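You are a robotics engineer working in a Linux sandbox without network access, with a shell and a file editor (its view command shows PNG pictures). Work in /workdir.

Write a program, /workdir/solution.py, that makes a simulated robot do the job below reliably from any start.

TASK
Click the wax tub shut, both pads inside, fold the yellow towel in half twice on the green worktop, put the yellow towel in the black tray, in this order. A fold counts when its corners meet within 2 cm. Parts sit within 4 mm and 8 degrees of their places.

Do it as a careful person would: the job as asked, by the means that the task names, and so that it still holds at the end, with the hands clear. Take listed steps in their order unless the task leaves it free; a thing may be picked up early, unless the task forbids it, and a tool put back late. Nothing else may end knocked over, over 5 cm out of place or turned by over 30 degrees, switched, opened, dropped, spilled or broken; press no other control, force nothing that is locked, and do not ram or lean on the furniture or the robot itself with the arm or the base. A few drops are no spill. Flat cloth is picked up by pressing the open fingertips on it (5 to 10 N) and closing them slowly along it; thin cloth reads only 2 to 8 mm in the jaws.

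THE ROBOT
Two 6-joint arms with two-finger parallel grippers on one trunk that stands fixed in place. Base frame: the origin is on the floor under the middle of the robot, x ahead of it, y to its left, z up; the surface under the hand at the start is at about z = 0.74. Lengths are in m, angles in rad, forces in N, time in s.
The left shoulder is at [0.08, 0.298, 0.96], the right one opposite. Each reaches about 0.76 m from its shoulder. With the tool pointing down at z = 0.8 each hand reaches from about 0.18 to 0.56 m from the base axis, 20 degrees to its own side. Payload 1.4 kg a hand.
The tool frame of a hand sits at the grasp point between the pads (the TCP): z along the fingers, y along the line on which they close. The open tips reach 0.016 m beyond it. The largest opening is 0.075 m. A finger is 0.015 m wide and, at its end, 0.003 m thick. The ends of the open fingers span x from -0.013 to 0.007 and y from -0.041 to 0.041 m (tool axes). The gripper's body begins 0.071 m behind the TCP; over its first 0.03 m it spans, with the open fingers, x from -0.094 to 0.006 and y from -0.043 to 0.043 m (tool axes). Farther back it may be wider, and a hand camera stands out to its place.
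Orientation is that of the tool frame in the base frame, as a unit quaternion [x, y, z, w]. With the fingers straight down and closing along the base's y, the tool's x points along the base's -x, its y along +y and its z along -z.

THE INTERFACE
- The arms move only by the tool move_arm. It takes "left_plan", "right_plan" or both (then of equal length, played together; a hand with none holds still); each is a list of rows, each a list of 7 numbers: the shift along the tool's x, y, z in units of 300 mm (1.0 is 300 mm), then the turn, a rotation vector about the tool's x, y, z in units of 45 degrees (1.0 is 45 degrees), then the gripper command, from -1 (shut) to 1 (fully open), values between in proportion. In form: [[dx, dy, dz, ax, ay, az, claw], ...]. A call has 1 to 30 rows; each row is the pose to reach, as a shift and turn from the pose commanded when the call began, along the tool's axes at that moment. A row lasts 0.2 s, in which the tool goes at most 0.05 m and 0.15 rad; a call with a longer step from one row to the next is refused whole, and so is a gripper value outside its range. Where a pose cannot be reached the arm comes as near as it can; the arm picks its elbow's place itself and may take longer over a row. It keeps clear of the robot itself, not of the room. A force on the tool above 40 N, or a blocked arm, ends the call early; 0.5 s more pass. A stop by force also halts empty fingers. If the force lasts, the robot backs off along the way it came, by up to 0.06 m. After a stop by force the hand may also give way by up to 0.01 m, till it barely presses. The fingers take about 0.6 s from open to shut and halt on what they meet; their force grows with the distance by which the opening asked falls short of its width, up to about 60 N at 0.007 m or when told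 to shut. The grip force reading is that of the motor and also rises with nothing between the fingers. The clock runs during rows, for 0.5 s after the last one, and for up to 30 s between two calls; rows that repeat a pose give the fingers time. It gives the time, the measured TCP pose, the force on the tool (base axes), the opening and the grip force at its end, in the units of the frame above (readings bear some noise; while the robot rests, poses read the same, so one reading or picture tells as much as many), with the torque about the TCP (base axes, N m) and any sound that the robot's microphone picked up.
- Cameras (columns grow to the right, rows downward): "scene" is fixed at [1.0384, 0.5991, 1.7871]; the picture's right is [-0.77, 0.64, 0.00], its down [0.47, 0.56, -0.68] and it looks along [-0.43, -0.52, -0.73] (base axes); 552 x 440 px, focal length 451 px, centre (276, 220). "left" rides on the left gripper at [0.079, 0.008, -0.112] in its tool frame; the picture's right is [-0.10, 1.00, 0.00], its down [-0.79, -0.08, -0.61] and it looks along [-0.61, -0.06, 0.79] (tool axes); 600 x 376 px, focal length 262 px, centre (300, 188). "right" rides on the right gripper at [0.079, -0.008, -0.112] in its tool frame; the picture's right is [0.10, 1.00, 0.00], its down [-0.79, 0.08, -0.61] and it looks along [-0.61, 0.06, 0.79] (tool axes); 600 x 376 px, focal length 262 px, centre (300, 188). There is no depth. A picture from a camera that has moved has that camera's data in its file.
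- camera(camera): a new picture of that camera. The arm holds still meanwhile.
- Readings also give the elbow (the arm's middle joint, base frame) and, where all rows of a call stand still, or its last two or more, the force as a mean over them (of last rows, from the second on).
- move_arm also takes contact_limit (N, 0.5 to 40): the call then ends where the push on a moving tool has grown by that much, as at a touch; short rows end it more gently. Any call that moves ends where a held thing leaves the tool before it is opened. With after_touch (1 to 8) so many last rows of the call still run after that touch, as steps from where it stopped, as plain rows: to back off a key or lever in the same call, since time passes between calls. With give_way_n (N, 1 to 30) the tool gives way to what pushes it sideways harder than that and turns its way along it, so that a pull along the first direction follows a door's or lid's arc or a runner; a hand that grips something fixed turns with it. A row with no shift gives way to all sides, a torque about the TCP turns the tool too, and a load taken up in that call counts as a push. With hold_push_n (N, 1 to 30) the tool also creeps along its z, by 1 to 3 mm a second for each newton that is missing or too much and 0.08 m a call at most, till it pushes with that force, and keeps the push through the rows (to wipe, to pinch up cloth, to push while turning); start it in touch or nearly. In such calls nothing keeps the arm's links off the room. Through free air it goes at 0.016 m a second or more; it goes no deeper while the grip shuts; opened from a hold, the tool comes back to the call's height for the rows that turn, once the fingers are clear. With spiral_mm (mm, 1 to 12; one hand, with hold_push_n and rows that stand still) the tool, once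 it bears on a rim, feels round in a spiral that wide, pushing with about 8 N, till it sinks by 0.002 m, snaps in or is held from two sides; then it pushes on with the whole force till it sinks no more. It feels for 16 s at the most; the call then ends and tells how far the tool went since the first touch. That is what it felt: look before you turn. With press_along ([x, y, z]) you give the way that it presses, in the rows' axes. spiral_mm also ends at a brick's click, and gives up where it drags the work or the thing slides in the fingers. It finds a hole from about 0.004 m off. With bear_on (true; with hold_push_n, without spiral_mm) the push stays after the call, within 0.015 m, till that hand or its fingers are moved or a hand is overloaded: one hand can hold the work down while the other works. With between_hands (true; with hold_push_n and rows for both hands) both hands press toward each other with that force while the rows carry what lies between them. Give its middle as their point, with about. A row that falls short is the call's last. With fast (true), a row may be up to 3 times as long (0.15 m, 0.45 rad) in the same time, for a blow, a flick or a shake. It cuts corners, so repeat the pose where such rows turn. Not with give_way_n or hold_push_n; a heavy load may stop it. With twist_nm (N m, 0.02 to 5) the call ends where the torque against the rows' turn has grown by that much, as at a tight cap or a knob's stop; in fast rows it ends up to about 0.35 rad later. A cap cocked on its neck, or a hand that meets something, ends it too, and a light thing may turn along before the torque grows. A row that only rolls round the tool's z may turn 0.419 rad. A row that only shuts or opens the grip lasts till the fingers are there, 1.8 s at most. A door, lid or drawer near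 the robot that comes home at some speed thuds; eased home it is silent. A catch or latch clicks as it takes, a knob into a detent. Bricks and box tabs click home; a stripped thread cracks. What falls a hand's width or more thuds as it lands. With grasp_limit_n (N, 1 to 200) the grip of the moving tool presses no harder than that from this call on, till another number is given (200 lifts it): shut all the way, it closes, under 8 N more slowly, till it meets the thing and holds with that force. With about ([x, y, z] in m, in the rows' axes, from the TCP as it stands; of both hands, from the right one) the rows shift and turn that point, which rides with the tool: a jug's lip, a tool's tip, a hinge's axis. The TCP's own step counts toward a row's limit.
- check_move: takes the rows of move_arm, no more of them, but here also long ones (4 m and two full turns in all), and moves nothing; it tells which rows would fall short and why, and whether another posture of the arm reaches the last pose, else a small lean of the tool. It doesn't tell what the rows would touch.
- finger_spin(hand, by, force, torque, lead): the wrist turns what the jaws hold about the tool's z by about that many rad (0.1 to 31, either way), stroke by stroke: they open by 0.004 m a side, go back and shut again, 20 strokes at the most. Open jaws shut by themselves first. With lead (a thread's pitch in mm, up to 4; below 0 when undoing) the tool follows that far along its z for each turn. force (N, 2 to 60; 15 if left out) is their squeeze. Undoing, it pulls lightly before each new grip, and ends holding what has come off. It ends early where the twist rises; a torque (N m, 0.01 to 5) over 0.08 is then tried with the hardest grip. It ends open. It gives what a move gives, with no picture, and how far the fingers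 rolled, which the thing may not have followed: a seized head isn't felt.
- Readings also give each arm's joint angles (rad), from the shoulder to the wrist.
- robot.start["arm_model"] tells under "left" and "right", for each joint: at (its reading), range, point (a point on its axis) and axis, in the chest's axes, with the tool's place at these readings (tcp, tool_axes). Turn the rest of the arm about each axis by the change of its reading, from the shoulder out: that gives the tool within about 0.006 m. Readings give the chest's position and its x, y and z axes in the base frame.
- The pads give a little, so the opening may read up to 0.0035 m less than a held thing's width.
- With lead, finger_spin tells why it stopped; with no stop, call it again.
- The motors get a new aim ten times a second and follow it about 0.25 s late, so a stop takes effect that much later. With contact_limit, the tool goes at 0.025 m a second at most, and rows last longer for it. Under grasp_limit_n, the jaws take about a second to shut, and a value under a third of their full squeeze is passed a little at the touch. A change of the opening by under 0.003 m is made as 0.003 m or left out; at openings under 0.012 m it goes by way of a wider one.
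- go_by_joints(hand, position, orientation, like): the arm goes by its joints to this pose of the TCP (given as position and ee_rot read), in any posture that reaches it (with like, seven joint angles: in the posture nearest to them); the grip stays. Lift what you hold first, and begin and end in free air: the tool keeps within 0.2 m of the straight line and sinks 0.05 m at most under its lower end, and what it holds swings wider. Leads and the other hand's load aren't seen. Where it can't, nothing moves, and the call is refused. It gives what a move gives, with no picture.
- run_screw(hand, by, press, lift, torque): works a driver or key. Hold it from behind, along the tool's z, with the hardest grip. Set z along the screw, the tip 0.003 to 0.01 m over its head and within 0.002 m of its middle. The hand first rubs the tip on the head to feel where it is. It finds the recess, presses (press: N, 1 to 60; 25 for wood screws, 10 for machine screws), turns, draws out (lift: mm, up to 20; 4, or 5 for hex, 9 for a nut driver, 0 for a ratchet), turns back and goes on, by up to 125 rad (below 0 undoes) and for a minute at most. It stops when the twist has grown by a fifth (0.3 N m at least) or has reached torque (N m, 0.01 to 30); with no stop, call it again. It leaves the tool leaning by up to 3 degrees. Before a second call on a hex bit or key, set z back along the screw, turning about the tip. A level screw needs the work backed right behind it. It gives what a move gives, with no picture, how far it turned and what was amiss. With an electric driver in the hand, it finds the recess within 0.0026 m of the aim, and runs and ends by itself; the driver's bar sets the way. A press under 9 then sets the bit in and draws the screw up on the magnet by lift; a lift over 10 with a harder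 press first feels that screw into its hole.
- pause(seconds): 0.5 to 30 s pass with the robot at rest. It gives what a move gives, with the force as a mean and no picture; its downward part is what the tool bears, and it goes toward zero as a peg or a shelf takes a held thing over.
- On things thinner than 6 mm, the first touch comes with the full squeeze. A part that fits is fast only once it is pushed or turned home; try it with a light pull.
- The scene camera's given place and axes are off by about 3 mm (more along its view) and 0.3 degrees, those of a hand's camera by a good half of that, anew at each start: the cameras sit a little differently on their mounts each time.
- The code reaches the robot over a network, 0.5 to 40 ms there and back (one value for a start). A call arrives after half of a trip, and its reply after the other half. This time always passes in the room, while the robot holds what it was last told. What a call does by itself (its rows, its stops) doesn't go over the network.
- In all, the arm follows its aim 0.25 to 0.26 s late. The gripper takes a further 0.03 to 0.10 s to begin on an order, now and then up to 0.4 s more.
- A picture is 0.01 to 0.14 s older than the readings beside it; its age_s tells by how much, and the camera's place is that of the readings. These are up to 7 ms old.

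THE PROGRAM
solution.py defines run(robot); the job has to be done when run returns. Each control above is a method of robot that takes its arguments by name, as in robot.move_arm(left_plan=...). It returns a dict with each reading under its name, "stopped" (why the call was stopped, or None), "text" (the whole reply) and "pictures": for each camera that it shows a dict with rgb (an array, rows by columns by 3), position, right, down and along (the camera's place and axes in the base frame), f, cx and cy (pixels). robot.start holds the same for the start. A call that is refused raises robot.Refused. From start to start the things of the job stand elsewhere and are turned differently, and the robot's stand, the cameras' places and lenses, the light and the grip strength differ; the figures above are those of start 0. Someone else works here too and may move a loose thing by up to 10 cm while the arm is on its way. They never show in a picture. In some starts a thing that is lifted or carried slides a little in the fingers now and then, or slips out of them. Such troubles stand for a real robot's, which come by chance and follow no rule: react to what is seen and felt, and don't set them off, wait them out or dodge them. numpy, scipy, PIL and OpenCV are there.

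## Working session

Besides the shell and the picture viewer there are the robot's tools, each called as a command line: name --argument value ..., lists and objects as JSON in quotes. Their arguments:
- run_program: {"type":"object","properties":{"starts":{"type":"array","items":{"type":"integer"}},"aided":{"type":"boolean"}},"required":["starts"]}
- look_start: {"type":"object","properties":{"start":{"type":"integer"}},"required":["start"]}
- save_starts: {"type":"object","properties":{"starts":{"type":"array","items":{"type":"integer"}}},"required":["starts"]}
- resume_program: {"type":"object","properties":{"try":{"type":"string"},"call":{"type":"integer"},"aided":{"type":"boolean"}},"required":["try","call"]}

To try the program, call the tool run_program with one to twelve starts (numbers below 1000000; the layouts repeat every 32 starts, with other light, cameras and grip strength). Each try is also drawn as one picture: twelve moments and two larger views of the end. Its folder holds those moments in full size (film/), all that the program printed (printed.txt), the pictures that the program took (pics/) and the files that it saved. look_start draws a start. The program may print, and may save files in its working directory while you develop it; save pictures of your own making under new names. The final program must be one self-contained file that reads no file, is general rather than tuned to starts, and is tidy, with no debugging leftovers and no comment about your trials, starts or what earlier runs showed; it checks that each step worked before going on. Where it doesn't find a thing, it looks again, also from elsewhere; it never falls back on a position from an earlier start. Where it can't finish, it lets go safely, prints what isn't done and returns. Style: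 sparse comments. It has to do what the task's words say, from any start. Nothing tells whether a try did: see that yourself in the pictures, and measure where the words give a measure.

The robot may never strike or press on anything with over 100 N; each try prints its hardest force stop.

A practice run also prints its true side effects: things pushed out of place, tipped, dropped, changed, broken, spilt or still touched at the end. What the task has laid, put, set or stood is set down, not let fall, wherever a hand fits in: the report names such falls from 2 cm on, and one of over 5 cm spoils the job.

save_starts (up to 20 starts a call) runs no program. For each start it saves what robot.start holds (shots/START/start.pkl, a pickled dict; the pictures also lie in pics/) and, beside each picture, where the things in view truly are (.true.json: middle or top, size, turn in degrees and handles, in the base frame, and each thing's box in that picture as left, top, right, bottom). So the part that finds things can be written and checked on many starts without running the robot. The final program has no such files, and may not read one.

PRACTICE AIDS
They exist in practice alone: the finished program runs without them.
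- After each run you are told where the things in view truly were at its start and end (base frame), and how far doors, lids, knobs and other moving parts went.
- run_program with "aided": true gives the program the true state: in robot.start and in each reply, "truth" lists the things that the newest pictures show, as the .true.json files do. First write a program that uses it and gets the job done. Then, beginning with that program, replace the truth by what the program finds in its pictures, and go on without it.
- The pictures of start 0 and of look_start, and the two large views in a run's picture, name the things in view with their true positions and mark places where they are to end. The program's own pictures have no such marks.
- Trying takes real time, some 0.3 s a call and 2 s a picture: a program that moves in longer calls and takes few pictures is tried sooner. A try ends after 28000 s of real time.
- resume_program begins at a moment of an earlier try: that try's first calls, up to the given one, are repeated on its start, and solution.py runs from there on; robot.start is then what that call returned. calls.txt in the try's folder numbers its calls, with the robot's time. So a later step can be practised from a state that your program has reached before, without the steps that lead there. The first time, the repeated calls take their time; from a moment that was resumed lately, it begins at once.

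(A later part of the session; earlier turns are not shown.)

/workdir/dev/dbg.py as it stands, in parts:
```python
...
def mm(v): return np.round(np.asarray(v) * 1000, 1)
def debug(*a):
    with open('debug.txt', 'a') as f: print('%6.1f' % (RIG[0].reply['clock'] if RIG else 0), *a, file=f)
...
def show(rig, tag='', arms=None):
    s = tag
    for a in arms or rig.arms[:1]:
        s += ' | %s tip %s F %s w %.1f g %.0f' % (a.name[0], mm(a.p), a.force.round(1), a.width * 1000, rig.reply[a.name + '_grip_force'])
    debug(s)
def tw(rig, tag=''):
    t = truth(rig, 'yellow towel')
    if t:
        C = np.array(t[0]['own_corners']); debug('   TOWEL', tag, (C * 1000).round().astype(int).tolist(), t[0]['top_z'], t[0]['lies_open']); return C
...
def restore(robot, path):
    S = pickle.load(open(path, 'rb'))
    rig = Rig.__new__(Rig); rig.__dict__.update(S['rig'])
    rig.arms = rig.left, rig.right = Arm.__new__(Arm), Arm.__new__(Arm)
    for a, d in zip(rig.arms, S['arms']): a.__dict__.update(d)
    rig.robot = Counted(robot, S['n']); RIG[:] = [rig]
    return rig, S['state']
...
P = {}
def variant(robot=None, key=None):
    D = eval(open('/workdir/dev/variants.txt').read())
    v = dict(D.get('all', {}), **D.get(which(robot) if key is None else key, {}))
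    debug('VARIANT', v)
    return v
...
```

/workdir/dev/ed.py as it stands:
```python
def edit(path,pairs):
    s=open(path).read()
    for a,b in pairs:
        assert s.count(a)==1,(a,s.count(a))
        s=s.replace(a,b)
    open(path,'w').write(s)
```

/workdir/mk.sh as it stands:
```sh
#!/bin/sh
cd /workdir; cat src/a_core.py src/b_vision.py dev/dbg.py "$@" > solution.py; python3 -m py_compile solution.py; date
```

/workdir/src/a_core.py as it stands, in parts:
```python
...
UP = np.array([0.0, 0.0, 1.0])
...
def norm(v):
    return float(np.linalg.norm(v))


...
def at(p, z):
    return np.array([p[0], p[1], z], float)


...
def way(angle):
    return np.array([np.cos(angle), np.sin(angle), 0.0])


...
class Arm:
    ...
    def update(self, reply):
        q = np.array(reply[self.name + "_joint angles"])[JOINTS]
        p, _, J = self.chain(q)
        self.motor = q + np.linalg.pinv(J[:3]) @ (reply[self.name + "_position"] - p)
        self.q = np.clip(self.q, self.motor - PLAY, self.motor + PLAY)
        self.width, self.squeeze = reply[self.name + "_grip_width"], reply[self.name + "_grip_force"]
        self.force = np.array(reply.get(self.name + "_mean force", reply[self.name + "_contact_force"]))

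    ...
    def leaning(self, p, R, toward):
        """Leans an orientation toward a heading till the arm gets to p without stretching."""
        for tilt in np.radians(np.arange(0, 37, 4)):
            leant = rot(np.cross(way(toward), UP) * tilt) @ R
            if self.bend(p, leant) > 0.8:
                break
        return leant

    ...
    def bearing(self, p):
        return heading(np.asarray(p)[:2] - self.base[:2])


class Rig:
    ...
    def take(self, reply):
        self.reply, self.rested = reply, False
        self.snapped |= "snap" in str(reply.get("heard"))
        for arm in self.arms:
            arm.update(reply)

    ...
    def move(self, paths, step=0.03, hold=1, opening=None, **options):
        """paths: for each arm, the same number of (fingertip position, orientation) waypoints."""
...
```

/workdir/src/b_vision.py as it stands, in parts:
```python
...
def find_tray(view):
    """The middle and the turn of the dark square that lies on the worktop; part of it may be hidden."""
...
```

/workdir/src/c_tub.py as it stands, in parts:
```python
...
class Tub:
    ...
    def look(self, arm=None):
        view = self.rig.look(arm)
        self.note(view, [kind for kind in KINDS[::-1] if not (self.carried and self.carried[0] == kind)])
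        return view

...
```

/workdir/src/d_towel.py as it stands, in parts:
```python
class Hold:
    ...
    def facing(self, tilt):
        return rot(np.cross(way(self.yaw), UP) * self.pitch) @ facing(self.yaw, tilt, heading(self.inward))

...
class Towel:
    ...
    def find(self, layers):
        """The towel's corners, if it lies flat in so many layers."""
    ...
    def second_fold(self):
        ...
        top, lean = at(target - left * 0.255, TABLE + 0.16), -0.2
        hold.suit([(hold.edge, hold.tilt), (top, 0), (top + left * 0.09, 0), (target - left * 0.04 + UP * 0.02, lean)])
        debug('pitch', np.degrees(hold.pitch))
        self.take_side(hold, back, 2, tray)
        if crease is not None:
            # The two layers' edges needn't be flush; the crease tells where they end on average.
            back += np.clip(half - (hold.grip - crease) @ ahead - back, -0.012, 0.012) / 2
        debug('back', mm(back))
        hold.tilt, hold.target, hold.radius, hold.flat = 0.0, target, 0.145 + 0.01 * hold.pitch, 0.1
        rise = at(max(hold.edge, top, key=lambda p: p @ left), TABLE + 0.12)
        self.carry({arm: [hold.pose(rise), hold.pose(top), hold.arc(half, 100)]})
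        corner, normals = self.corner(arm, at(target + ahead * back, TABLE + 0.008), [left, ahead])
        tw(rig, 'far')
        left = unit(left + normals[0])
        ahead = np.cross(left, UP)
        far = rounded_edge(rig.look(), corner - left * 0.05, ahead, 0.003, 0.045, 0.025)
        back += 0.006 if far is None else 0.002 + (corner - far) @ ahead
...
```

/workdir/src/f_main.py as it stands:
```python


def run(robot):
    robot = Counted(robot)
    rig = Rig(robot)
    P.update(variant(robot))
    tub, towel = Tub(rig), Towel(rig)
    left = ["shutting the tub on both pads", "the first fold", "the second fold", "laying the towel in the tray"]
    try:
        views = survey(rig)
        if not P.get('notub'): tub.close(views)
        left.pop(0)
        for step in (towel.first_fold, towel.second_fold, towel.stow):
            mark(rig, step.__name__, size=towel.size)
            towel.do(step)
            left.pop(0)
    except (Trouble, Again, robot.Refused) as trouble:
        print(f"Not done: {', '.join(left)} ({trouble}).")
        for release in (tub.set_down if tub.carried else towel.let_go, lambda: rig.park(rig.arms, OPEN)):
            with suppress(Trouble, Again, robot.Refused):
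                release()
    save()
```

View /workdir/runs/123_start1034/film.png

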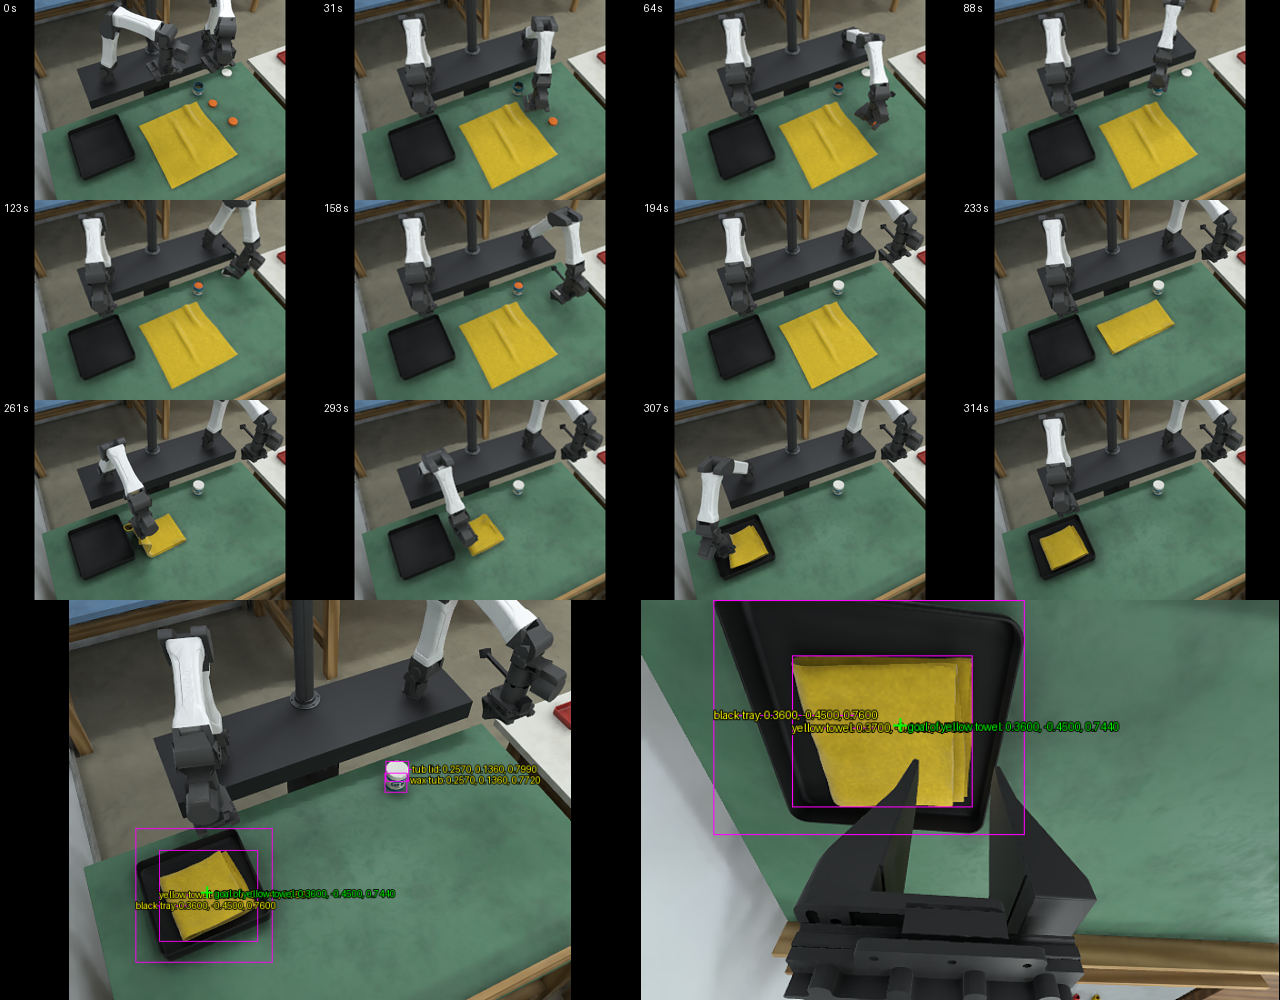

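```bash
cd /workdir && cat > dev/t27.py <<'E'
import sys,glob,re,numpy as np
np.set_printoptions(precision=1,suppress=True,linewidth=220)
S=[];F=[];F1=[];N=[]
for d in sorted(sum([glob.glob('/workdir/runs/%s_*'%a) for a in sys.argv[1].split(',')],[])):
    try: T=open(d+'/debug.txt').read()
    except: continue
    if 'TOWEL STOWED' not in T or 'TOWEL FOLD2' not in T: continue
    g=lambda tag: np.array(eval(re.findall(r'TOWEL %s (\[\[.*\]\])'%tag,T)[-1]),float)
    S.append(g('STOWED'));F.append(g('FOLD2'));N.append(d[14:])
S,F=np.array(S),np.array(F)
for n,X in (('fold2',F),('stowed',S)):
    E=X-X[:,3:]
    print(n,len(X),'mean',E.mean(0)[:3].tolist() and E.mean(0)[:3].round(1).tolist(),'sd',E.std(0)[:3].round(1).tolist())
    for dim in (2,3):
        for dy in (-2,0,2,4,6):
            Y=E.copy(); Y[:,1:3,1]+=dy
            D=np.linalg.norm(Y[:,:,None,:dim]-Y[:,None,:,:dim],axis=-1)
            print('  dim',dim,'dy',dy,'all pairs median %.1f fail %.0f%%'%(np.median(D.max((1,2))),100*(D.max((1,2))>20).mean()),'to centroid fail %.0f%%'%(100*(np.linalg.norm((Y-Y.mean(1,keepdims=True))[...,:dim],axis=-1).max(1)>20).mean()))
E=S-S[:,3:]
for n,e in sorted(zip(N,E),key=lambda t:t[1][2,2]): print(n,e[:3].astype(int).tolist())
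E
python3 dev/t27.py 108,109,115,119,120,122
```

```text
fold2 46 mean [[-3.1, 0.5, 5.2], [-5.0, 2.4, 9.6], [-5.8, -5.3, 18.7]] sd [[4.7, 2.4, 1.0], [5.1, 4.2, 2.0], [4.3, 4.6, 1.7]]
  dim 2 dy -2 all pairs median 11.9 fail 4% to centroid fail 0%
  dim 2 dy 0 all pairs median 10.8 fail 2% to centroid fail 0%
  dim 2 dy 2 all pairs median 11.2 fail 2% to centroid fail 0%
  dim 2 dy 4 all pairs median 11.5 fail 2% to centroid fail 0%
  dim 2 dy 6 all pairs median 12.8 fail 2% to centroid fail 0%
  dim 3 dy -2 all pairs median 21.7 fail 76% to centroid fail 0%
  dim 3 dy 0 all pairs median 21.3 fail 65% to centroid fail 0%
  dim 3 dy 2 all pairs median 20.8 fail 59% to centroid fail 0%
  dim 3 dy 4 all pairs median 20.4 fail 59% to centroid fail 0%
  dim 3 dy 6 all pairs median 20.5 fail 63% to centroid fail 0%
stowed 46 mean [[-2.4, 0.6, 5.0], [-3.2, 3.5, 9.5], [1.6, -9.7, 17.3]] sd [[3.7, 3.2, 0.6], [5.2, 5.8, 1.8], [4.8, 6.6, 1.1]]
  dim 2 dy -2 all pairs median 15.7 fail 24% to centroid fail 2%
  dim 2 dy 0 all pairs median 15.0 fail 20% to centroid fail 2%
  dim 2 dy 2 all pairs median 15.5 fail 9% to centroid fail 0%
  dim 2 dy 4 all pairs median 15.4 fail 11% to centroid fail 0%
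  dim 2 dy 6 all pairs median 15.2 fail 17% to centroid fail 0%
  dim 3 dy -2 all pairs median 21.3 fail 57% to centroid fail 4%
  dim 3 dy 0 all pairs median 20.3 fail 52% to centroid fail 4%
  dim 3 dy 2 all pairs median 19.8 fail 41% to centroid fail 2%
  dim 3 dy 4 all pairs median 19.6 fail 43% to centroid fail 2%
  dim 3 dy 6 all pairs median 19.6 fail 46% to centroid fail 0%
115_start376 [[-18, -1, 5], [-7, 2, 6], [2, -9, 14]]
108_start332 [[-2, -4, 5], [-7, -1, 11], [0, -14, 16]]
108_start333 [[4, -1, 4], [11, -1, 8], [14, -16, 16]]
109_start335 [[-3, -1, 6], [-11, 6, 6], [1, -5, 16]]
109_start337 [[-2, -2, 5], [8, 1, 6], [13, -11, 16]]
115_start371 [[-7, 4, 4], [-7, 6, 9], [-3, -2, 16]]
115_start380 [[-5, -8, 5], [-8, 7, 5], [-2, -7, 16]]
120_start400 [[1, -4, 5], [-1, 12, 5], [4, -3, 16]]
120_start405 [[-1, -12, 4], [-11, -21, 9], [-2, -30, 16]]
120_start411 [[-5, 4, 3], [-5, 7, 9], [-2, -5, 16]]
108_start324 [[-7, 2, 5], [-14, 8, 10], [-6, -6, 17]]
108_start329 [[2, -5, 6], [0, -6, 12], [7, -19, 17]]
109_start334 [[-3, 3, 5], [-2, 4, 10], [0, -5, 17]]
109_start338 [[2, -1, 5], [-2, 13, 8], [1, 2, 17]]
109_start339 [[-5, 3, 4], [-4, 6, 10], [-4, -3, 17]]
109_start341 [[-1, 2, 5], [-4, 6, 10], [1, -6, 17]]
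109_start342 [[-4, -3, 6], [-1, 6, 9], [4, -7, 17]]
109_start343 [[-5, 1, 5], [-1, 5, 10], [5, -9, 17]]
115_start355 [[-2, 3, 5], [-11, 11, 9], [-6, -1, 17]]
115_start358 [[-4, 1, 6], [-9, -5, 12], [-1, -20, 17]]
115_start359 [[-3, 4, 4], [-6, 8, 10], [-3, -3, 17]]
115_start378 [[-3, 1, 5], [-5, 4, 11], [0, -11, 17]]
115_start382 [[-8, 4, 4], [-10, 4, 10], [-5, -2, 17]]
115_start386 [[-5, 2, 4], [0, -5, 9], [0, -19, 17]]
120_start401 [[0, -3, 5], [1, -1, 11], [13, -25, 17]]
120_start408 [[-3, -1, 6], [-11, -2, 12], [-4, -13, 17]]
120_start409 [[4, 2, 5], [-8, 9, 10], [-3, -9, 17]]
108_start325 [[-4, 1, 5], [0, 2, 11], [6, -10, 18]]
108_start326 [[0, 1, 6], [-8, 1, 11], [-4, -13, 18]]
108_start327 [[-3, 2, 5], [1, 2, 10], [4, -9, 18]]
108_start328 [[-4, 2, 5], [2, 1, 7], [7, -13, 18]]
108_start330 [[1, 0, 5], [4, -3, 11], [7, -19, 18]]
109_start336 [[-3, 1, 5], [1, 2, 10], [5, -9, 18]]
109_start344 [[-3, 3, 5], [-7, 6, 10], [-2, -6, 18]]
109_start345 [[-3, 1, 5], [2, 2, 9], [5, -10, 18]]
115_start356 [[-1, 2, 5], [-6, 8, 8], [-2, -5, 18]]
119_start402 [[0, 4, 6], [-5, 11, 13], [2, -4, 18]]
120_start403 [[1, 2, 5], [-3, 9, 8], [2, -5, 18]]
120_start404 [[3, 2, 5], [5, 2, 11], [11, -21, 18]]
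120_start406 [[-2, 4, 5], [-3, 8, 10], [1, -6, 18]]
120_start410 [[3, 0, 5], [2, 3, 11], [2, -16, 18]]
122_start404 [[0, 2, 5], [0, 7, 10], [2, -6, 18]]
109_start340 [[-2, 2, 5], [0, 7, 10], [-2, -7, 19]]
108_start331 [[-5, 2, 5], [0, -2, 9], [4, -15, 20]]
115_start357 [[-2, 3, 5], [-5, 5, 12], [1, -6, 20]]
120_start407 [[-2, 3, 5], [-1, 6, 10], [2, -10, 20]]
```

```bash
cd /workdir && tail -5 runs/120_start401/calls.txt | cut -c1-200; ls runs/120_start401 runs/120_start401/pics | head -30; tail -12 runs/120_start401/debug.txt | cut -c1-220; sed -n '/^class View/,/^def silhouette/p' src/b_vision.py; grep -n "^def " src/b_vision.py
```

```text
137 167.7 s camera
138 169.5 s move_arm
139 169.6 s camera
140 169.7 s camera
141 169.8 s camera
runs/120_start401:
calls.txt
debug.txt
film
film.png
log.pkl
pics
printed.txt
solution.py
state_first_fold.pkl
state_second_fold.pkl
state_stow.pkl

runs/120_start401/pics:
000_left.json
000_left.png
000_right.json
000_right.png
000_scene.json
000_scene.png
001_scene.json
001_scene.png
002_left.json
002_left.png
003_right.json
003_right.png
006_left.json
006_left.png
007_right.json
007_right.png
 139.4 pressed | r tip [ 382.8 -128.2  744.8] F [0.9 1.5 9. ] w 73.7 g 0
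 144.7 shut | r tip [ 382.1 -117.5  747.4] F [2.2 0.7 5.1] w 11.7 g 55
 146.1 lift | r tip [ 379.9 -118.4  777.2] F [-1.2  0.5 -3. ] w 11.7 g 54
 147.3    TOWEL lift [[486, 10, 748], [485, 15, 754], [481, 4, 762], [486, 10, 743]] 0.82 0.21
 153.1 over | r tip [ 436.5 -357.6  807.7] F [-4.5  1.5  0.3] w 11.4 g 53
 154.3    TOWEL over [[541, -247, 752], [542, -244, 758], [553, -269, 764], [541, -243, 747]] 0.849 0.19
 156.1 mid | r tip [ 435.2 -392.1  772.7] F [-4.   2.4 -0.4] w 11.4 g 53
 157.3    TOWEL mid [[536, -257, 752], [537, -254, 758], [549, -278, 764], [536, -253, 747]] 0.814 0.22
 157.3 trailing 89.2
 166.4 STOWED | r tip [ 435.9 -394.3  877.1] F [-1.3  0.1 -1.9] w 39.6 g 0
 167.7    TOWEL STOWED [[536, -256, 752], [537, -254, 758], [549, -278, 764], [536, -253, 747]] 0.774 0.26
 169.5 stowed [[-86.1, -96.6], [107.4, 87.9]]
class View:
    """One picture, with its camera's corrected pose."""

    def __init__(self, picture, arm=None, scene_fix=np.zeros(6)):
        self.rgb = picture["rgb"].astype(np.float32)
        self.f, self.centre = picture["f"], np.array([picture["cx"], picture["cy"]]) - 0.5
        self.arm = arm
        p = np.array(picture["position"], float)
        R = Rotation.from_matrix(np.c_[picture["right"], picture["down"], picture["along"]]).as_matrix()
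        if arm:
            hand_p, hand_R, _ = arm.chain(arm.motor)
            self.q, p, R = arm.q, hand_R.T @ (p - hand_p) - TIP, hand_R.T @ R
        self.mount = (p, R)
        self.aim(scene_fix)
        tone = chroma(cv2.GaussianBlur(self.rgb, (0, 0), 0.8))
        greenish = tone[(tone[..., 0] < -0.08) & (tone[..., 1] < -0.05) & (tone[..., 2] > 3.9)]
        self.green = np.median(greenish, 0) if len(greenish) > 300 else np.array([-0.3, -0.2, 4.8])
        self.tone = tone - self.green

    def aim(self, scene_fix):
        p, R = self.mount
        if self.arm:
            hand_p, hand_R, _ = self.arm.fk(self.q)
            self.p, self.R = hand_p + hand_R @ p, hand_R @ R
        else:
            self.p, self.R = p + scene_fix[:3], rot(scene_fix[3:]) @ R

    def pixel(self, points):
        d = (np.asarray(points) - self.p) @ self.R
        return self.centre + self.f * d[..., :2] / np.maximum(d[..., 2:], 1e-3)

    def ray(self, pixels):
        d = (np.asarray(pixels, float) - self.centre) / self.f
        return np.concatenate([d, np.ones_like(d[..., :1])], -1) @ self.R.T

    def place(self, pixels, z):
        d = self.ray(pixels)
        return self.p + d * (z - self.p[2]) / np.minimum(d[..., 2:], -1e-3)

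    def mask(self, kind):
        return is_colour(kind, self.tone).astype(np.uint8)

    def bare(self, shape):
        """The share of a shape in the picture that shows only worktop or towel."""
        tone = self.tone[shape > 0]
        return np.mean(is_colour("green", tone) | is_colour("towel", tone)) if len(tone) > 30 else 0.0

    def towel_mask(self):
        """Yellow patches within the arms' range; wood is redder and darker."""
        mask = cv2.morphologyEx(self.mask("towel"), cv2.MORPH_OPEN, np.ones((3, 3), np.uint8))
        count, labels, stats, middles = cv2.connectedComponentsWithStats(mask)
        keep = np.zeros(count, np.uint8)
        for i in range(1, count):
            if stats[i, cv2.CC_STAT_AREA] > 200:
                x, y, _ = self.place(middles[i], TABLE)
                r, b, light = np.median(self.tone[labels == i], 0)
                keep[i] = 0.1 < x < 0.8 and abs(y) < 0.65 and b < -0.27 and light > -0.25 and r < 0.58
        return keep[labels]

    def edges(self, pixels, normals, reach, accept):
        """The strongest colour step along each normal whose two sides pass accept(inner, outer)."""
        t = np.arange(-reach - 3, reach + 3.01, 0.5)
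        side = np.c_[-normals[:, 1], normals[:, 0]]
        profile = 0
        for k in (-1, 0, 1):
            uv = (pixels[:, None] + t[None, :, None] * normals[:, None] + k * side[:, None]).astype(np.float32)
            profile = profile + cv2.remap(self.rgb, uv[..., 0], uv[..., 1], cv2.INTER_LINEAR,
                                          borderMode=cv2.BORDER_REPLICATE) / 3
        m = np.arange(6, len(t) - 6)
        inner = (profile[:, m - 3] + profile[:, m - 4] + profile[:, m - 5]) / 3
        outer = (profile[:, m + 3] + profile[:, m + 4] + profile[:, m + 5]) / 3
        size = np.linalg.norm(outer - inner, axis=2) + 1e-6
        change = (outer - inner) / size[..., None]
        strength = ((profile[:, m + 1] - profile[:, m - 1]) * change).sum(2)
        strength *= accept(chroma(inner) - self.green, chroma(outer) - self.green)
        i, k = np.arange(len(pixels)), strength.argmax(1)
        around = profile[i[:, None], m[k][:, None] + np.arange(-4, 5)] - inner[i, k][:, None]
        share = np.clip((around * change[i, k][:, None]).sum(2) / size[i, k][:, None], 0, 1)
        found = pixels + (t[m[k]] + 0.5 * (4.5 - share.sum(1)))[:, None] * normals
        inside = np.all((found > 3) & (found < np.array(self.rgb.shape[1::-1]) - 4), axis=1)
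        return found, (strength[i, k] > 2) & inside

    def border(self, mask, accept, reach=2):
        """Sub-pixel points on a mask's outline, and their outward normals."""
        lines = [c[:, 0] for c in cv2.findContours(mask, cv2.RETR_EXTERNAL, cv2.CHAIN_APPROX_NONE)[0]]
        if not lines:
            return np.zeros((0, 2)), np.zeros((0, 2))
        along = np.vstack([np.roll(c, -3, 0) - np.roll(c, 3, 0) for c in lines]).astype(float)
        normals = np.c_[-along[:, 1], along[:, 0]] / np.maximum(np.linalg.norm(along, axis=1), 1e-6)[:, None]
        found, good = self.edges(np.vstack(lines).astype(float), normals, reach, accept)
        return found[good], normals[good]

    def outline(self, mask, inside, z):
        """Places at height z where a mask's patches meet the bare worktop, and their outward normals."""
        found, normals = self.border(mask, lambda a, b: inside(a) & is_colour("green", b))
        u, v = np.clip((found + 6 * normals).round().astype(int), 0, np.array(mask.shape[::-1]) - 1).T
        bare = is_colour("green", self.tone[v, u])
        found, normals = found[bare], normals[bare]
        places = self.place(found, z)
        out = np.cross(self.place(found + np.c_[-normals[:, 1], normals[:, 0]], z) - places, UP)
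        out *= np.sign((out * (self.place(found + normals, z) - places)).sum(1))[:, None]
        return places, out / np.maximum(np.linalg.norm(out, axis=1), 1e-9)[:, None]

    def towel_border(self, z=CLOTH):
        return self.outline(self.towel_mask(), lambda tone: is_colour("towel", tone), z)


def fit_line(points, normal, scale):
    """Robust line n . p = d through points, starting from a normal."""
    d = np.median(points @ normal)
    for width in (4, 3, 2, 1, 1):
        weight = 1 / (1 + ((points @ normal - d) / (scale * width)) ** 2) ** 2
        middle = np.average(points, 0, weight)
        spread = ((points - middle) * weight[:, None]).T @ (points - middle)
        best = np.linalg.eigh(spread[:2, :2])[1][:, 0]
        normal = at(best * np.sign(best @ normal[:2]), 0)
        d = middle @ normal
    return normal, d


def find_corner(border, guess, normals, span=0.07, slack=0.025):
    """The corner near guess whose two edges face along normals; also the edges' true normals."""
    places, out = border
    for _ in range(2):
        lines = []
        for n, other in (normals, normals[::-1]):
            offset = places - guess
            near = (out @ n > 0.85) & (np.abs(offset @ n) < slack) & (offset @ other < slack) & (offset @ other > -span)
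            if near.sum() < 6 or np.ptp(places[near] @ other) < 0.012:
                return None
            lines.append(fit_line(places[near], n, 0.001))
        normals = [line[0] for line in lines]
        if abs(normals[0] @ normals[1]) > 0.5:
            return None
        guess = at(np.linalg.solve(np.array(normals)[:, :2], [line[1] for line in lines]), places[0, 2])
        slack = 0.008
    return guess, normals


def edge_line(border, point, normal, half=0.06, slack=0.03):
    """The stretch of outline near a point that faces along normal: its point abreast of that one, and its normal."""
    places, out = border
    along = np.cross(UP, normal)
    for slack in (slack, 0.006):
        offset = places - point
        near = (out @ normal > 0.85) & (np.abs(offset @ normal) < slack) & (np.abs(offset @ along) < half)
        if near.sum() < 10 or np.ptp(places[near] @ along) < 0.015:
            return None
        found, d = fit_line(places[near], normal, 0.001)
        point = point + normal * (d - point @ found) / (normal @ found)
    return point, found


def rounded_edge(view, point, normal, radius, half, slack):
    """The outermost place, abreast of a point, of a rounded edge of the towel; its outline is where sight grazes it."""
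    found = edge_line(view.towel_border(TABLE + radius), at(point, TABLE + radius), normal, half, slack)
    if not found:
        return None
    sight = view.p - found[0]
    return found[0] - normal * radius * (np.hypot(sight @ normal, sight[2]) / sight[2] - 1)


def towel_corners(view, z=CLOTH):
    """Near left, near right, far right and far left corner."""
    border = view.towel_border(z)
    places = border[0]
    places = places[(places[:, 0] > 0.1) & (places[:, 0] < 1.0) & (np.abs(places[:, 1]) < 0.7)]
    if len(places) < 60:
        return None
    middle, size, angle = cv2.minAreaRect((places[:, :2] * 1000).astype(np.float32))
    box = np.c_[cv2.boxPoints((middle, size, angle)) / 1000, np.full(4, z)]
    yaw = (np.radians(angle) + np.pi / 4) % (np.pi / 2) - np.pi / 4
    ahead, left = way(yaw), way(yaw + np.pi / 2)
    corners = []
    for a, b in ((-ahead, left), (-ahead, -left), (ahead, -left), (ahead, left)):
        guess = box[np.argmax(box @ (a + b))]
        found = find_corner(border, guess, [a, b], span=0.12)
        corners.append(found[0] if found else guess)
    return np.array(corners)


def towel_axes(corners):
    left = unit(at(corners[0] + corners[3] - corners[1] - corners[2], 0))
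    return np.cross(left, UP), left


def worktop_edge(view):
    """The x of the worktop's near edge."""
    labels, stats = cv2.connectedComponentsWithStats(cv2.erode(view.mask("green"), np.ones((3, 3), np.uint8)))[1:3]
    v, u = np.nonzero(labels == 1 + np.argmax(stats[1:, cv2.CC_STAT_AREA]))
    return np.percentile(view.place(np.c_[u, v], TABLE)[:, 0], 0.3) - 0.005


def gaps(kind, foot, frame, origin, rays):
    """By how much each ray misses a round thing; zero on its silhouette."""
    o, d = (origin - foot) @ frame, rays @ frame
    slope = d[..., :2] / np.minimum(d[..., 2:], -1e-3)
    nearest = o[2] - (slope @ o[:2]) / np.maximum((slope ** 2).sum(-1), 1e-9)
    return np.min([np.linalg.norm(o[:2] + slope * (np.clip(nearest, low, high) - o[2])[..., None], axis=-1) - radius
                   for radius, low, high in SHAPES[kind]], axis=0)


def silhouette(view, kind, foot, frame=np.eye(3)):
2:def chroma(rgb):
7:def is_colour(kind, tone):
132:def fit_line(points, normal, scale):
145:def find_corner(border, guess, normals, span=0.07, slack=0.025):
164:def edge_line(border, point, normal, half=0.06, slack=0.03):
178:def rounded_edge(view, point, normal, radius, half, slack):
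187:def towel_corners(view, z=CLOTH):
206:def towel_axes(corners):
211:def worktop_edge(view):
218:def gaps(kind, foot, frame, origin, rays):
227:def silhouette(view, kind, foot, frame=np.eye(3)):
237:def fit_round(view, kind, foot, frame=np.eye(3), height=1e-4, reach=8, close=False):
266:def robust(count, scale):
274:def find_round(view, kind, level=TABLE):
296:def filling(view, tub):
308:def calibrate(rig, views, corners):
349:def peaks(values, width, count=3):
359:def find_tray(view):
384:def shows_tray(view, tray):
392:def beside(tray, p):
398:def towel_extent(view, tray):
```

```bash
cd /workdir && cat > dev/t28.py <<'E'
import sys,glob,re,numpy as np
np.set_printoptions(precision=1,suppress=True,linewidth=250)
R=[]
for d in sorted(sum([glob.glob('/workdir/runs/%s_*'%a) for a in sys.argv[1].split(',')],[])):
    try: T=open(d+'/debug.txt').read()
    except: continue
    if 'TOWEL STOWED' not in T or 'TOWEL FOLD2' not in T or 'TOWEL over' not in T: continue
    t=T[T.find('MARK stow'):]
    co=np.array(eval(re.findall(r'find (\[\[.*\]\])',t)[0])); l=co[0]+co[3]-co[1]-co[2]; l/=np.linalg.norm(l); ax=np.array([[l[1],-l[0]],l])
    g=lambda tag: np.array(eval(re.findall(r'TOWEL %s (\[\[.*\]\])'%tag,T)[-1]),float)[:,:2]
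    X=[g(k) for k in ('FOLD2','lift','over','mid','STOWED')]; X=[x-x[3] for x in X]; X[0]=X[0]@ax.T; X[1]=X[1]@ax.T
    w=[float(x) for x in re.findall(r'lift \|.* w (\S+) g',t)]; o=float(re.findall(r'pressed .* w (\S+) g',t)[0])
    R.append(X)
    print(d[14:].ljust(14),'o %2.0f'%o,'w',str(w).ljust(12),'turn %3.0f'%np.degrees(np.arctan2(-l[0],l[1])),'Cy',np.array([x[2,1] for x in X]).round().astype(int),'By',np.array([x[1,1] for x in X]).round().astype(int),'Cx',np.array([x[2,0] for x in X]).round().astype(int))
R=np.array(R); D=np.diff(R,axis=1)
for i,n in enumerate('ABC'): print(n,'dx',D[:,:,i,0].mean(0),D[:,:,i,0].std(0),'dy',D[:,:,i,1].mean(0),D[:,:,i,1].std(0))
E
python3 dev/t28.py 108,109,115,119,120,122
```

```text
108_start324   o 64 w [12.2]       turn  11 Cy [-2 -8 -5 -6 -6] By [4 4 8 7 8] Cx [-11  -7  -6  -6  -6]
108_start325   o 64 w [11.4]       turn   8 Cy [ -2  -4 -10 -10 -10] By [2 2 2 2 2] Cx [-2 -1  7  6  6]
108_start326   o 64 w [11.7]       turn  10 Cy [ -7 -10 -13 -13 -13] By [0 0 1 1 1] Cx [-10  -8  -4  -4  -4]
108_start327   o 64 w [13.7]       turn   9 Cy [ -7  -9 -10  -9  -9] By [-1 -1  2  2  2] Cx [-3  0  4  5  4]
108_start328   o 64 w [12.5]       turn   7 Cy [ -9 -13 -13 -13 -13] By [0 1 1 1 1] Cx [-3  1  7  8  7]
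108_start329   o 64 w [11.6]       turn   8 Cy [-14 -16 -18 -18 -19] By [-5 -6 -5 -5 -6] Cx [-1  0  5  7  7]
108_start330   o 64 w [13.7]       turn   3 Cy [-16 -18 -18 -18 -19] By [-3 -3 -3 -2 -3] Cx [-3  1  5  7  7]
108_start331   o 64 w [12.5]       turn   7 Cy [-13 -16 -15 -15 -15] By [-6 -6 -2 -3 -2] Cx [-1  1  3  4  4]
108_start332   o 64 w [12.6]       turn   6 Cy [ -4  -8 -13 -14 -14] By [ 4  3 -1 -1 -1] Cx [-8 -6  0  0  0]
108_start333   o 64 w [13.3]       turn  -1 Cy [-16 -18 -16 -16 -16] By [-6 -6 -1 -1 -1] Cx [ 8 10 14 14 14]
109_start334   o 64 w [12.5]       turn  10 Cy [-1 -1 -4 -4 -5] By [4 4 5 5 4] Cx [-7 -7  0  0  0]
109_start335   o 64 w [12.6]       turn  16 Cy [ 2  2 -4 -5 -5] By [6 7 7 6 6] Cx [-6 -7  1  1  1]
109_start336   o 64 w [14.0]       turn   1 Cy [-9 -9 -9 -9 -9] By [1 1 1 2 2] Cx [-4 -3  4  5  5]
109_start337   o 64 w [14.4]       turn   2 Cy [-11 -11 -12 -11 -11] By [-2 -2  0  1  1] Cx [ 3  4 11 13 13]
109_start338   o 64 w [12.4]       turn   7 Cy [4 4 3 3 2] By [12 12 14 13 13] Cx [-5 -6  1  1  1]
109_start339   o 64 w [13.7]       turn   6 Cy [-1 -2  0 -1 -3] By [2 2 7 6 6] Cx [-11 -11  -4  -4  -4]
109_start340   o 64 w [13.4]       turn   8 Cy [-5 -5 -6 -6 -7] By [2 2 7 7 7] Cx [-11 -11  -2  -2  -2]
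109_start341   o 64 w [14.3]       turn   8 Cy [-7 -7 -6 -5 -6] By [3 3 6 6 6] Cx [-4 -3  1  2  1]
109_start342   o 64 w [11.3, 12.0] turn  10 Cy [ 0 -2 -6 -6 -7] By [9 9 7 6 6] Cx [-6 -5  4  3  4]
109_start343   o 63 w [13.8]       turn  16 Cy [-5 -6 -7 -8 -9] By [5 5 5 5 5] Cx [-7 -6  4  4  5]
109_start344   o 64 w [13.8]       turn   9 Cy [-5 -5 -6 -6 -6] By [3 3 6 6 6] Cx [-7 -7 -1 -2 -2]
109_start345   o 63 w [13.2]       turn   8 Cy [ -3  -4 -10  -9 -10] By [7 7 2 2 2] Cx [-8 -7  4  5  5]
115_start355   o 64 w [12.5]       turn  15 Cy [ 4  4  1  0 -1] By [10 10 12 11 11] Cx [-10 -11  -6  -6  -6]
115_start356   o 64 w [13.0]       turn   8 Cy [-4 -6 -4 -4 -5] By [6 5 8 8 8] Cx [-9 -8 -3 -2 -2]
115_start357   o 64 w [12.6]       turn   7 Cy [-3 -3 -6 -6 -6] By [2 2 6 5 5] Cx [-9 -8  0  1  1]
115_start358   o 63 w [10.7, 13.0] turn   8 Cy [-13 -15 -18 -20 -20] By [-1 -2 -4 -5 -5] Cx [-9 -7 -1 -1 -1]
115_start359   o 64 w [14.0]       turn  11 Cy [-2 -1 -1 -2 -3] By [5 5 9 8 8] Cx [-7 -8 -3 -3 -3]
115_start371   o 64 w [13.0]       turn  12 Cy [ 0  0 -1 -2 -2] By [4 4 7 6 6] Cx [-10  -9  -3  -3  -3]
115_start376   o 64 w [13.4]       turn  14 Cy [ 0 -1 -9 -9 -9] By [6 6 2 1 2] Cx [-6 -7  2  2  2]
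115_start378   o 64 w [10.6, 11.7] turn   9 Cy [ -6  -5  -9 -10 -11] By [4 4 5 4 4] Cx [-11 -11  -1   0   0]
115_start380   o 64 w [11.5]       turn  16 Cy [-1  0 -5 -6 -7] By [12 12  8  7  7] Cx [-9 -9 -2 -2 -2]
115_start382   o 64 w [14.9]       turn  11 Cy [ 1  2 -1 -1 -2] By [5 5 5 4 4] Cx [-11 -10  -4  -5  -5]
115_start386   o 63 w [9.7, 13.0]  turn   6 Cy [ -6 -12 -17 -19 -19] By [-5 -6 -4 -6 -5] Cx [ -8 -11   0   0   0]
119_start402   o 64 w [10.7, 12.1] turn   8 Cy [ 5 -1 -3 -3 -4] By [11 11 12 11 11] Cx [-4 -5  2  1  2]
120_start400   o 64 w [8.6, 13.7]  turn   0 Cy [-4 -4  0 -1 -3] By [ 8  8 13 13 12] Cx [-1 -1  4  3  4]
120_start401   o 55 w [7.7, 11.7]  turn   4 Cy [ -4  -6 -26 -25 -25] By [ 6  5 -1 -1 -1] Cx [-2 -5 12 13 13]
120_start403   o 63 w [8.2, 12.0]  turn  10 Cy [-5 -7 -5 -5 -5] By [4 5 9 9 9] Cx [-5 -3  3  2  2]
120_start404   o 55 w [7.8, 12.1]  turn   6 Cy [-10 -11 -22 -21 -21] By [3 3 2 2 2] Cx [-2 -4 10 11 11]
120_start405   o 64 w [9.4, 12.6]  turn  12 Cy [ -2 -13 -27 -28 -30] By [ -2  -6 -20 -22 -21] Cx [ -4 -11  -3  -2  -2]
120_start406   o 64 w [8.3, 12.7]  turn   4 Cy [-3 -6 -4 -5 -6] By [4 4 9 8 8] Cx [-9 -7  2  1  1]
120_start407   o 56 w [7.6, 12.5]  turn  11 Cy [ -4  -6 -10 -10 -10] By [5 4 5 5 6] Cx [-10  -7   3   2   2]
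120_start408   o 64 w [9.2, 12.2]  turn  10 Cy [ -4 -10 -13 -13 -13] By [-2 -3 -1 -2 -2] Cx [ -9 -10  -4  -4  -4]
120_start409   o 64 w [7.9, 11.2]  turn   7 Cy [-4 -7 -8 -8 -9] By [ 7  7 10  9  9] Cx [-8 -9 -3 -3 -3]
120_start410   o 55 w [7.5, 12.2]  turn  11 Cy [  4   2 -16 -16 -16] By [8 7 3 3 3] Cx [-15 -14   1   2   2]
120_start411   o 64 w [13.3]       turn  13 Cy [ 1 -1 -4 -5 -5] By [7 8 7 6 7] Cx [-9 -8 -2 -2 -2]
122_start404   o 64 w [13.7]       turn   5 Cy [-4 -4 -5 -5 -6] By [3 3 7 7 7] Cx [-6 -6  3  3  2]
A dx [ 0.   0.6 -0.1 -0. ] [0.6 2.  0.6 0.3] dy [-0.1 -0.2 -0.3  0. ] [0.6 3.2 0.7 0.4]
B dx [-0.1  1.7 -0.3  0.1] [1.  2.6 0.7 0.5] dy [-0.2  0.8 -0.5  0.1] [0.8 3.6 0.7 0.5]
C dx [0.5 7.3 0.2 0. ] [2.  3.1 0.8 0.4] dy [-1.8 -2.9 -0.3 -0.5] [2.3 4.8 0.7 0.6]
```

```bash
cd /workdir && tail -62 runs/123_start1034/calls.txt | tr '\n' ';'; ls runs/123_start1034/pics/*.png | tail -32 | xargs -n1 basename | tr '\n' ' '; cat $(ls runs/123_start1034/pics/*.json | tail -1)
```

```text
238 225.1 s camera;239 225.2 s camera;240 226.5 s move_arm;241 228.1 s move_arm;242 229.6 s move_arm;243 233.4 s move_arm;244 233.4 s camera;245 233.6 s camera;246 233.6 s camera;247 236.0 s move_arm;248 237.3 s pause;249 237.3 s camera;250 238.5 s move_arm;251 239.7 s pause;252 239.8 s camera;253 240.9 s move_arm;254 242.1 s move_arm;255 243.4 s move_arm;256 245.2 s move_arm;257 246.1 s move_arm;258 254.6 s move_arm;259 255.5 s move_arm;260 257.1 s move_arm;261 260.4 s move_arm;262 260.4 s camera;263 260.5 s camera;264 264.1 s move_arm;265 265.3 s pause;266 265.4 s camera;267 266.8 s move_arm;268 269.1 s move_arm;269 271.6 s move_arm;270 271.7 s camera;271 271.8 s camera;272 274.2 s move_arm;273 275.4 s pause;274 275.4 s camera;275 276.6 s move_arm;276 277.9 s pause;277 277.9 s camera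;278 279.1 s move_arm;279 280.1 s move_arm;280 281.2 s move_arm;281 283.3 s move_arm;282 284.3 s move_arm;283 292.9 s move_arm;284 293.9 s move_arm;285 297.3 s move_arm;286 298.3 s move_arm;287 299.6 s move_arm;288 300.9 s move_arm;289 301.0 s camera;290 305.2 s move_arm;291 305.3 s camera;292 306.9 s move_arm;293 307.0 s camera;294 309.0 s move_arm;295 311.4 s move_arm;296 312.1 s go_by_joints;297 313.9 s move_arm;298 313.9 s camera;299 314.0 s camera;211_left.png 214_left.png 226_left.png 236_left.png 238_scene.png 239_scene.png 240_scene.png 243_left.png 244_right.png 247_left.png 248_right.png 264_scene.png 265_scene.png 268_left.png 269_right.png 275_scene.png 276_scene.png 277_scene.png 280_right.png 283_right.png 295_scene.png 296_scene.png 299_right.png 303_scene.png 304_scene.png 307_right.png 310_right.png 323_scene.png 325_scene.png 327_scene.png 332_scene.png 333_scene.png {"position": [1.0136, -0.4491, 1.9027], "right": [0.4182, 0.9083, 0.0], "down": [0.7262, -0.3343, -0.6008], "along": [-0.5457, 0.2513, -0.7994], "f": 585.3, "cx": 276.0, "cy": 220.0, "age_s": 0.04}
```

```bash
cd /workdir && sed -n '/^def peaks/,$p' src/b_vision.py; for r in 120_start401 120_start404 120_start405 115_start358 115_start386 108_start329 108_start330 108_start333 120_start410; do echo $r $(tail -1 runs/$r/calls.txt); done
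cat > src/f_stroke.py <<'E'


def run(robot):
    import glob
    best = None
    for d in glob.glob('/workdir/runs/*/'):
        if any(d.rstrip('/').endswith(k) for k in eval(open('/workdir/dev/cases.txt').read())):
            last = float(open(d + 'calls.txt').read().split('\n')[-2].split()[1])
            if abs(last - robot.start['clock']) < 0.3: best = d
    rig, state = restore(robot, best + 'state_stow.pkl')
    rig.robot = robot
    debug('RESTORED', best)
    P.update(variant(key=best.rstrip('/').split('/')[-1]))
    rig.take(robot.pause(seconds=0.5))
    for a in rig.arms: a.sent, a.adrift, a.opening = a.motor, True, a.width; a.q = a.motor
    arm = rig.right
    tray = find_tray(rig.look())
    C = tw(rig, 'before')
    ahead, left = way(tray[1]), way(tray[1] + np.pi / 2)
    R = facing(tray[1])
    for (dx, dy, z, length, opening) in P['strokes']:
        p = at(C[2] - ahead * dx - left * dy, 0.744 + z)
        Rr = arm.leaning(p + UP * 0.04, R, arm.bearing(p))
        rig.move({arm: [(at(p, 0.86), Rr)]}, opening=opening)
        rig.move({arm: [(at(p, 0.78), Rr)]})
        rig.move({arm: [(p, Rr)]}, step=0.005)
        show(rig, 'down', [arm])
        rig.move({arm: [(p + left * length, Rr)]}, step=0.003)
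        show(rig, 'stroked', [arm])
        rig.move({arm: [(at(arm.p, 0.84), Rr)]}, step=0.012)
        rig.look(arm)
        N = tw(rig, 'after')
        debug('STROKE', (dx, dy, z, length), 'moved', mm(N - C).astype(int).tolist(), 'rel', mm(N - N[3])[:3].astype(int).tolist())
        C = N
E
echo "['120_start401','120_start404','120_start405','115_start358','115_start386','108_start329','108_start330','108_start333','120_start410']" > dev/cases.txt
echo "{'all': dict(strokes=[(0.06,0.045,z,0.012,0.0) for z in (0.019,0.016,0.013,0.010,0.007)])}" > dev/variants.txt
./mk.sh src/c_tub.py src/d_towel.py src/e_survey.py src/f_stroke.py
```

```text
def peaks(values, width, count=3):
    """The places where values crowd, the densest first."""
    found = []
    while len(values) > 5 and len(found) < count:
        near = np.exp(-((values[:, None] - values) / width) ** 2)
        found.append(np.average(values, weights=near[near.sum(1).argmax()]))
        values = values[np.abs(values - found[-1]) > 3 * width]
    return found


def find_tray(view):
    """The middle and the turn of the dark square that lies on the worktop; part of it may be hidden."""
    mask = cv2.morphologyEx(view.mask("dark"), cv2.MORPH_OPEN, np.ones((3, 3), np.uint8))
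    if view.arm:
        # The hand's own fingers are as dark.
        height, width = mask.shape
        cv2.fillConvexPoly(mask, np.int32([[0, 1], [0.3, 0.35], [0.7, 0.35], [1, 1]] * np.array([width, height])), 0)
    places, out = view.outline(mask, lambda tone: tone[..., 2] < -0.5, TABLE)
    # On the sides that face away from the camera the outline is the rim's.
    sight = view.p - places
    places = places + sight * (TRAY_RIM / sight[:, 2] * ((sight * out).sum(1) < 0))[:, None]
    near = np.flatnonzero((places[:, 0] > 0.1) & (places[:, 0] < 0.85) & (places[:, 1] > -0.85) & (places[:, 1] < 0.1))
    near, options = near[::1 + len(near) // 500], []
    for turn in np.radians(np.arange(-44, 45)):
        axes = np.array([way(turn), way(turn + np.pi / 2)])
        spots, faces = places[near] @ axes.T, out[near] @ axes.T
        guesses = np.where(np.abs(faces) > 0.85, spots - np.sign(faces) * TRAY / 2, np.inf)
        for middle in product(*(peaks(column[np.isfinite(column)], 0.006) for column in guesses.T)):
            fits = np.exp(-((guesses - middle) / 0.006) ** 2) * (np.abs(spots - middle)[:, ::-1] < TRAY / 2)
            if min(np.ptp(spots[fits[:, k] > 0.5, 1 - k]) if fits[:, k].max() > 0.5 else 0 for k in (0, 1)) > 0.08:
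                options.append((fits.sum(0).prod(), at(middle @ axes, TABLE), turn))
    trays = [(middle, turn) for _, middle, turn in sorted(options, key=lambda option: -option[0])[:20] if middle[0] > 0.25]
    return next((tray for tray in trays if shows_tray(view, tray)), None)


def shows_tray(view, tray):
    """Whether the view bears out that the tray lies there: no worktop shows within it."""
    middle, turn = tray
    rim = np.array([middle + UP * 0.02 + way(turn + a) * TRAY * 0.62 for a in np.radians([45, 135, 225, 315])])
    inside = cv2.fillConvexPoly(np.zeros(view.rgb.shape[:2], np.uint8), view.pixel(rim).clip(-1e4, 1e4).astype(np.int32), 1) > 0
    return inside.any() and view.mask("green")[inside].mean() < 0.04


def beside(tray, p):
    """How far a place lies to the left of the tray."""
    middle, turn = tray
    return (p - middle) @ way(turn + np.pi / 2) - TRAY / 2


def towel_extent(view, tray):
    """How far the towel reaches from the tray's middle: its least and greatest place, ahead and to the left."""
    middle, turn = tray
    v, u = np.nonzero(view.towel_mask())
    places = (view.place(np.c_[u, v], TABLE + 0.025) - middle) @ np.array([way(turn), way(turn + np.pi / 2)]).T
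    places = places[np.abs(places).max(1) < TRAY + 0.05]
    return np.percentile(places, [1, 99], axis=0) if len(places) > 300 else np.full((2, 2), np.inf)
120_start401 141 169.8 s camera
120_start404 147 175.3 s camera
120_start405 141 163.5 s camera
115_start358 302 362.6 s camera
115_start386 288 320.5 s camera
108_start329 130 154.1 s camera
108_start330 130 155.5 s camera
108_start333 131 150.7 s camera
120_start410 152 189.4 s camera
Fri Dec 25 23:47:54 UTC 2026
```

resume_program --try "120_start401" --call 141 --aided true

```text
start 401: the program ran to its end; ended at 220 s after 38 calls; force stops 0; side effects: none; picture: runs/124_start401/film.png
truly, at the start (base frame, m): wax tub middle [0.53, 0.262, 0.772], turned 104.0 degrees; wax pad middle [0.428, 0.327, 0.748], turned 67.0 degrees; wax pad middle [0.315, 0.404, 0.748], turned 23.0 degrees; tub lid middle [0.322, 0.304, 0.747], turned -85.0 degrees; yellow towel middle [0.539, 0.043, 0.744], its own corners [[0.351, 0.201, 0.744], [0.371, -0.142, 0.743], [0.728, -0.124, 0.745], [0.704, 0.231, 0.744]], 98% lying open; green worktop top [0.602, 0.0, 0.74], turned -90.0 degrees; black tray top [0.46, -0.35, 0.744], turned -90.0 degrees; black tray middle [0.46, -0.35, 0.76], turned -90.0 degrees
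truly, at the end (base frame, m): wax tub middle [0.53, 0.262, 0.772], turned 104.0 degrees; wax pad middle [0.428, 0.327, 0.748], turned 67.0 degrees; wax pad middle [0.315, 0.404, 0.748], turned 23.0 degrees; tub lid middle [0.322, 0.304, 0.747], turned -85.0 degrees; yellow towel middle [0.475, -0.322, 0.756], its own corners [[0.534, -0.226, 0.751], [0.533, -0.225, 0.756], [0.55, -0.238, 0.771], [0.532, -0.225, 0.746]], 26% lying open; green worktop top [0.602, 0.0, 0.74], turned -90.0 degrees; black tray top [0.46, -0.35, 0.744], turned -90.0 degrees; black tray middle [0.46, -0.35, 0.76], turned -90.0 degrees
```

```bash
cd /workdir && grep -E "STROKE|down|stroked|before|STOP" runs/124_start401/debug.txt | cut -c1-220; ls runs/124_start401/pics | tail -12 | tr '\n' ' '
```

```text
 170.8    TOWEL before [[536, -256, 752], [537, -254, 758], [549, -278, 764], [536, -253, 747]] 0.774 0.26
 177.1 down | r tip [ 488.4 -321.5  762.6] F [ 0.8 -0.1  0.7] w 0.0 g 38
 178.6 stroked | r tip [ 486.7 -311.8  760.5] F [ 5.2 -0.1 -0.5] w 0.0 g 37
 182.0 STROKE (0.06, 0.045, 0.019, 0.012) moved [[-1, 2, 0], [-2, 2, 0], [-1, 3, 0], [-2, 2, 0]] rel [[1, -3, 5], [1, -1, 11], [14, -24, 17]]
 186.1 down | r tip [ 485.9 -320.5  759.9] F [-0.5  0.7  2.6] w 0.0 g 38
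 187.8 stroked | r tip [ 487.2 -309.2  759.7] F [ 0.1 -0.9  0.6] w 0.0 g 37
 191.2 STROKE (0.06, 0.045, 0.016, 0.012) moved [[-2, 13, 0], [-2, 13, 0], [-1, 13, 0], [-2, 13, 0]] rel [[1, -3, 5], [1, -1, 11], [15, -24, 17]]
 195.3 down | r tip [ 485.2 -307.1  758.3] F [0.4 0.  1.5] w 0.0 g 37
 197.0 stroked | r tip [ 485.9 -296.9  757.1] F [ 2.7 -0.9  1.3] w 0.0 g 37
 200.4 STROKE (0.06, 0.045, 0.013, 0.012) moved [[-1, 9, 0], [0, 9, 0], [-1, 10, 0], [0, 9, 0]] rel [[0, -3, 5], [1, -1, 11], [14, -23, 17]]
 204.8 down | r tip [ 483.6 -296.6  756.8] F [0.4 0.2 2.6] w 0.0 g 37
 206.5 stroked | r tip [ 485.6 -287.6  756.2] F [ 0.1 -1.2  2.5] w 0.0 g 37
 209.9 STROKE (0.06, 0.045, 0.01, 0.012) moved [[1, 6, 0], [0, 5, -1], [1, 8, 1], [-1, 4, 0]] rel [[2, -1, 5], [2, 0, 10], [16, -19, 18]]
 214.2 down | r tip [ 483.2 -289.7  754.7] F [-0.7 -0.1  3.8] w 0.0 g 37
 216.0 stroked | r tip [ 487.4 -281.3  755.4] F [-5.6 -2.1  3.2] w 0.0 g 37
 219.5 STROKE (0.06, 0.045, 0.007, 0.012) moved [[1, 0, -1], [0, 0, -1], [3, 6, 6], [1, 0, -1]] rel [[2, -1, 5], [1, 0, 10], [18, -13, 25]]
169_scene.json 169_scene.png 178_right.json 178_right.png 186_right.json 186_right.png 193_right.json 193_right.png 201_right.json 201_right.png 209_right.json 209_right.png 
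```

```bash
cd /workdir && python3 - <<'E'
exec(open('dev/ed.py').read())
edit('src/d_towel.py',[('0.145 + 0.01 * hold.pitch','0.146 + 0.01 * hold.pitch')])
E
echo "{'all': dict()}" > dev/variants.txt && ./mk.sh src/c_tub.py src/d_towel.py src/e_survey.py src/f_main.py
```

```text
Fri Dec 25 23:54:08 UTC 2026
```

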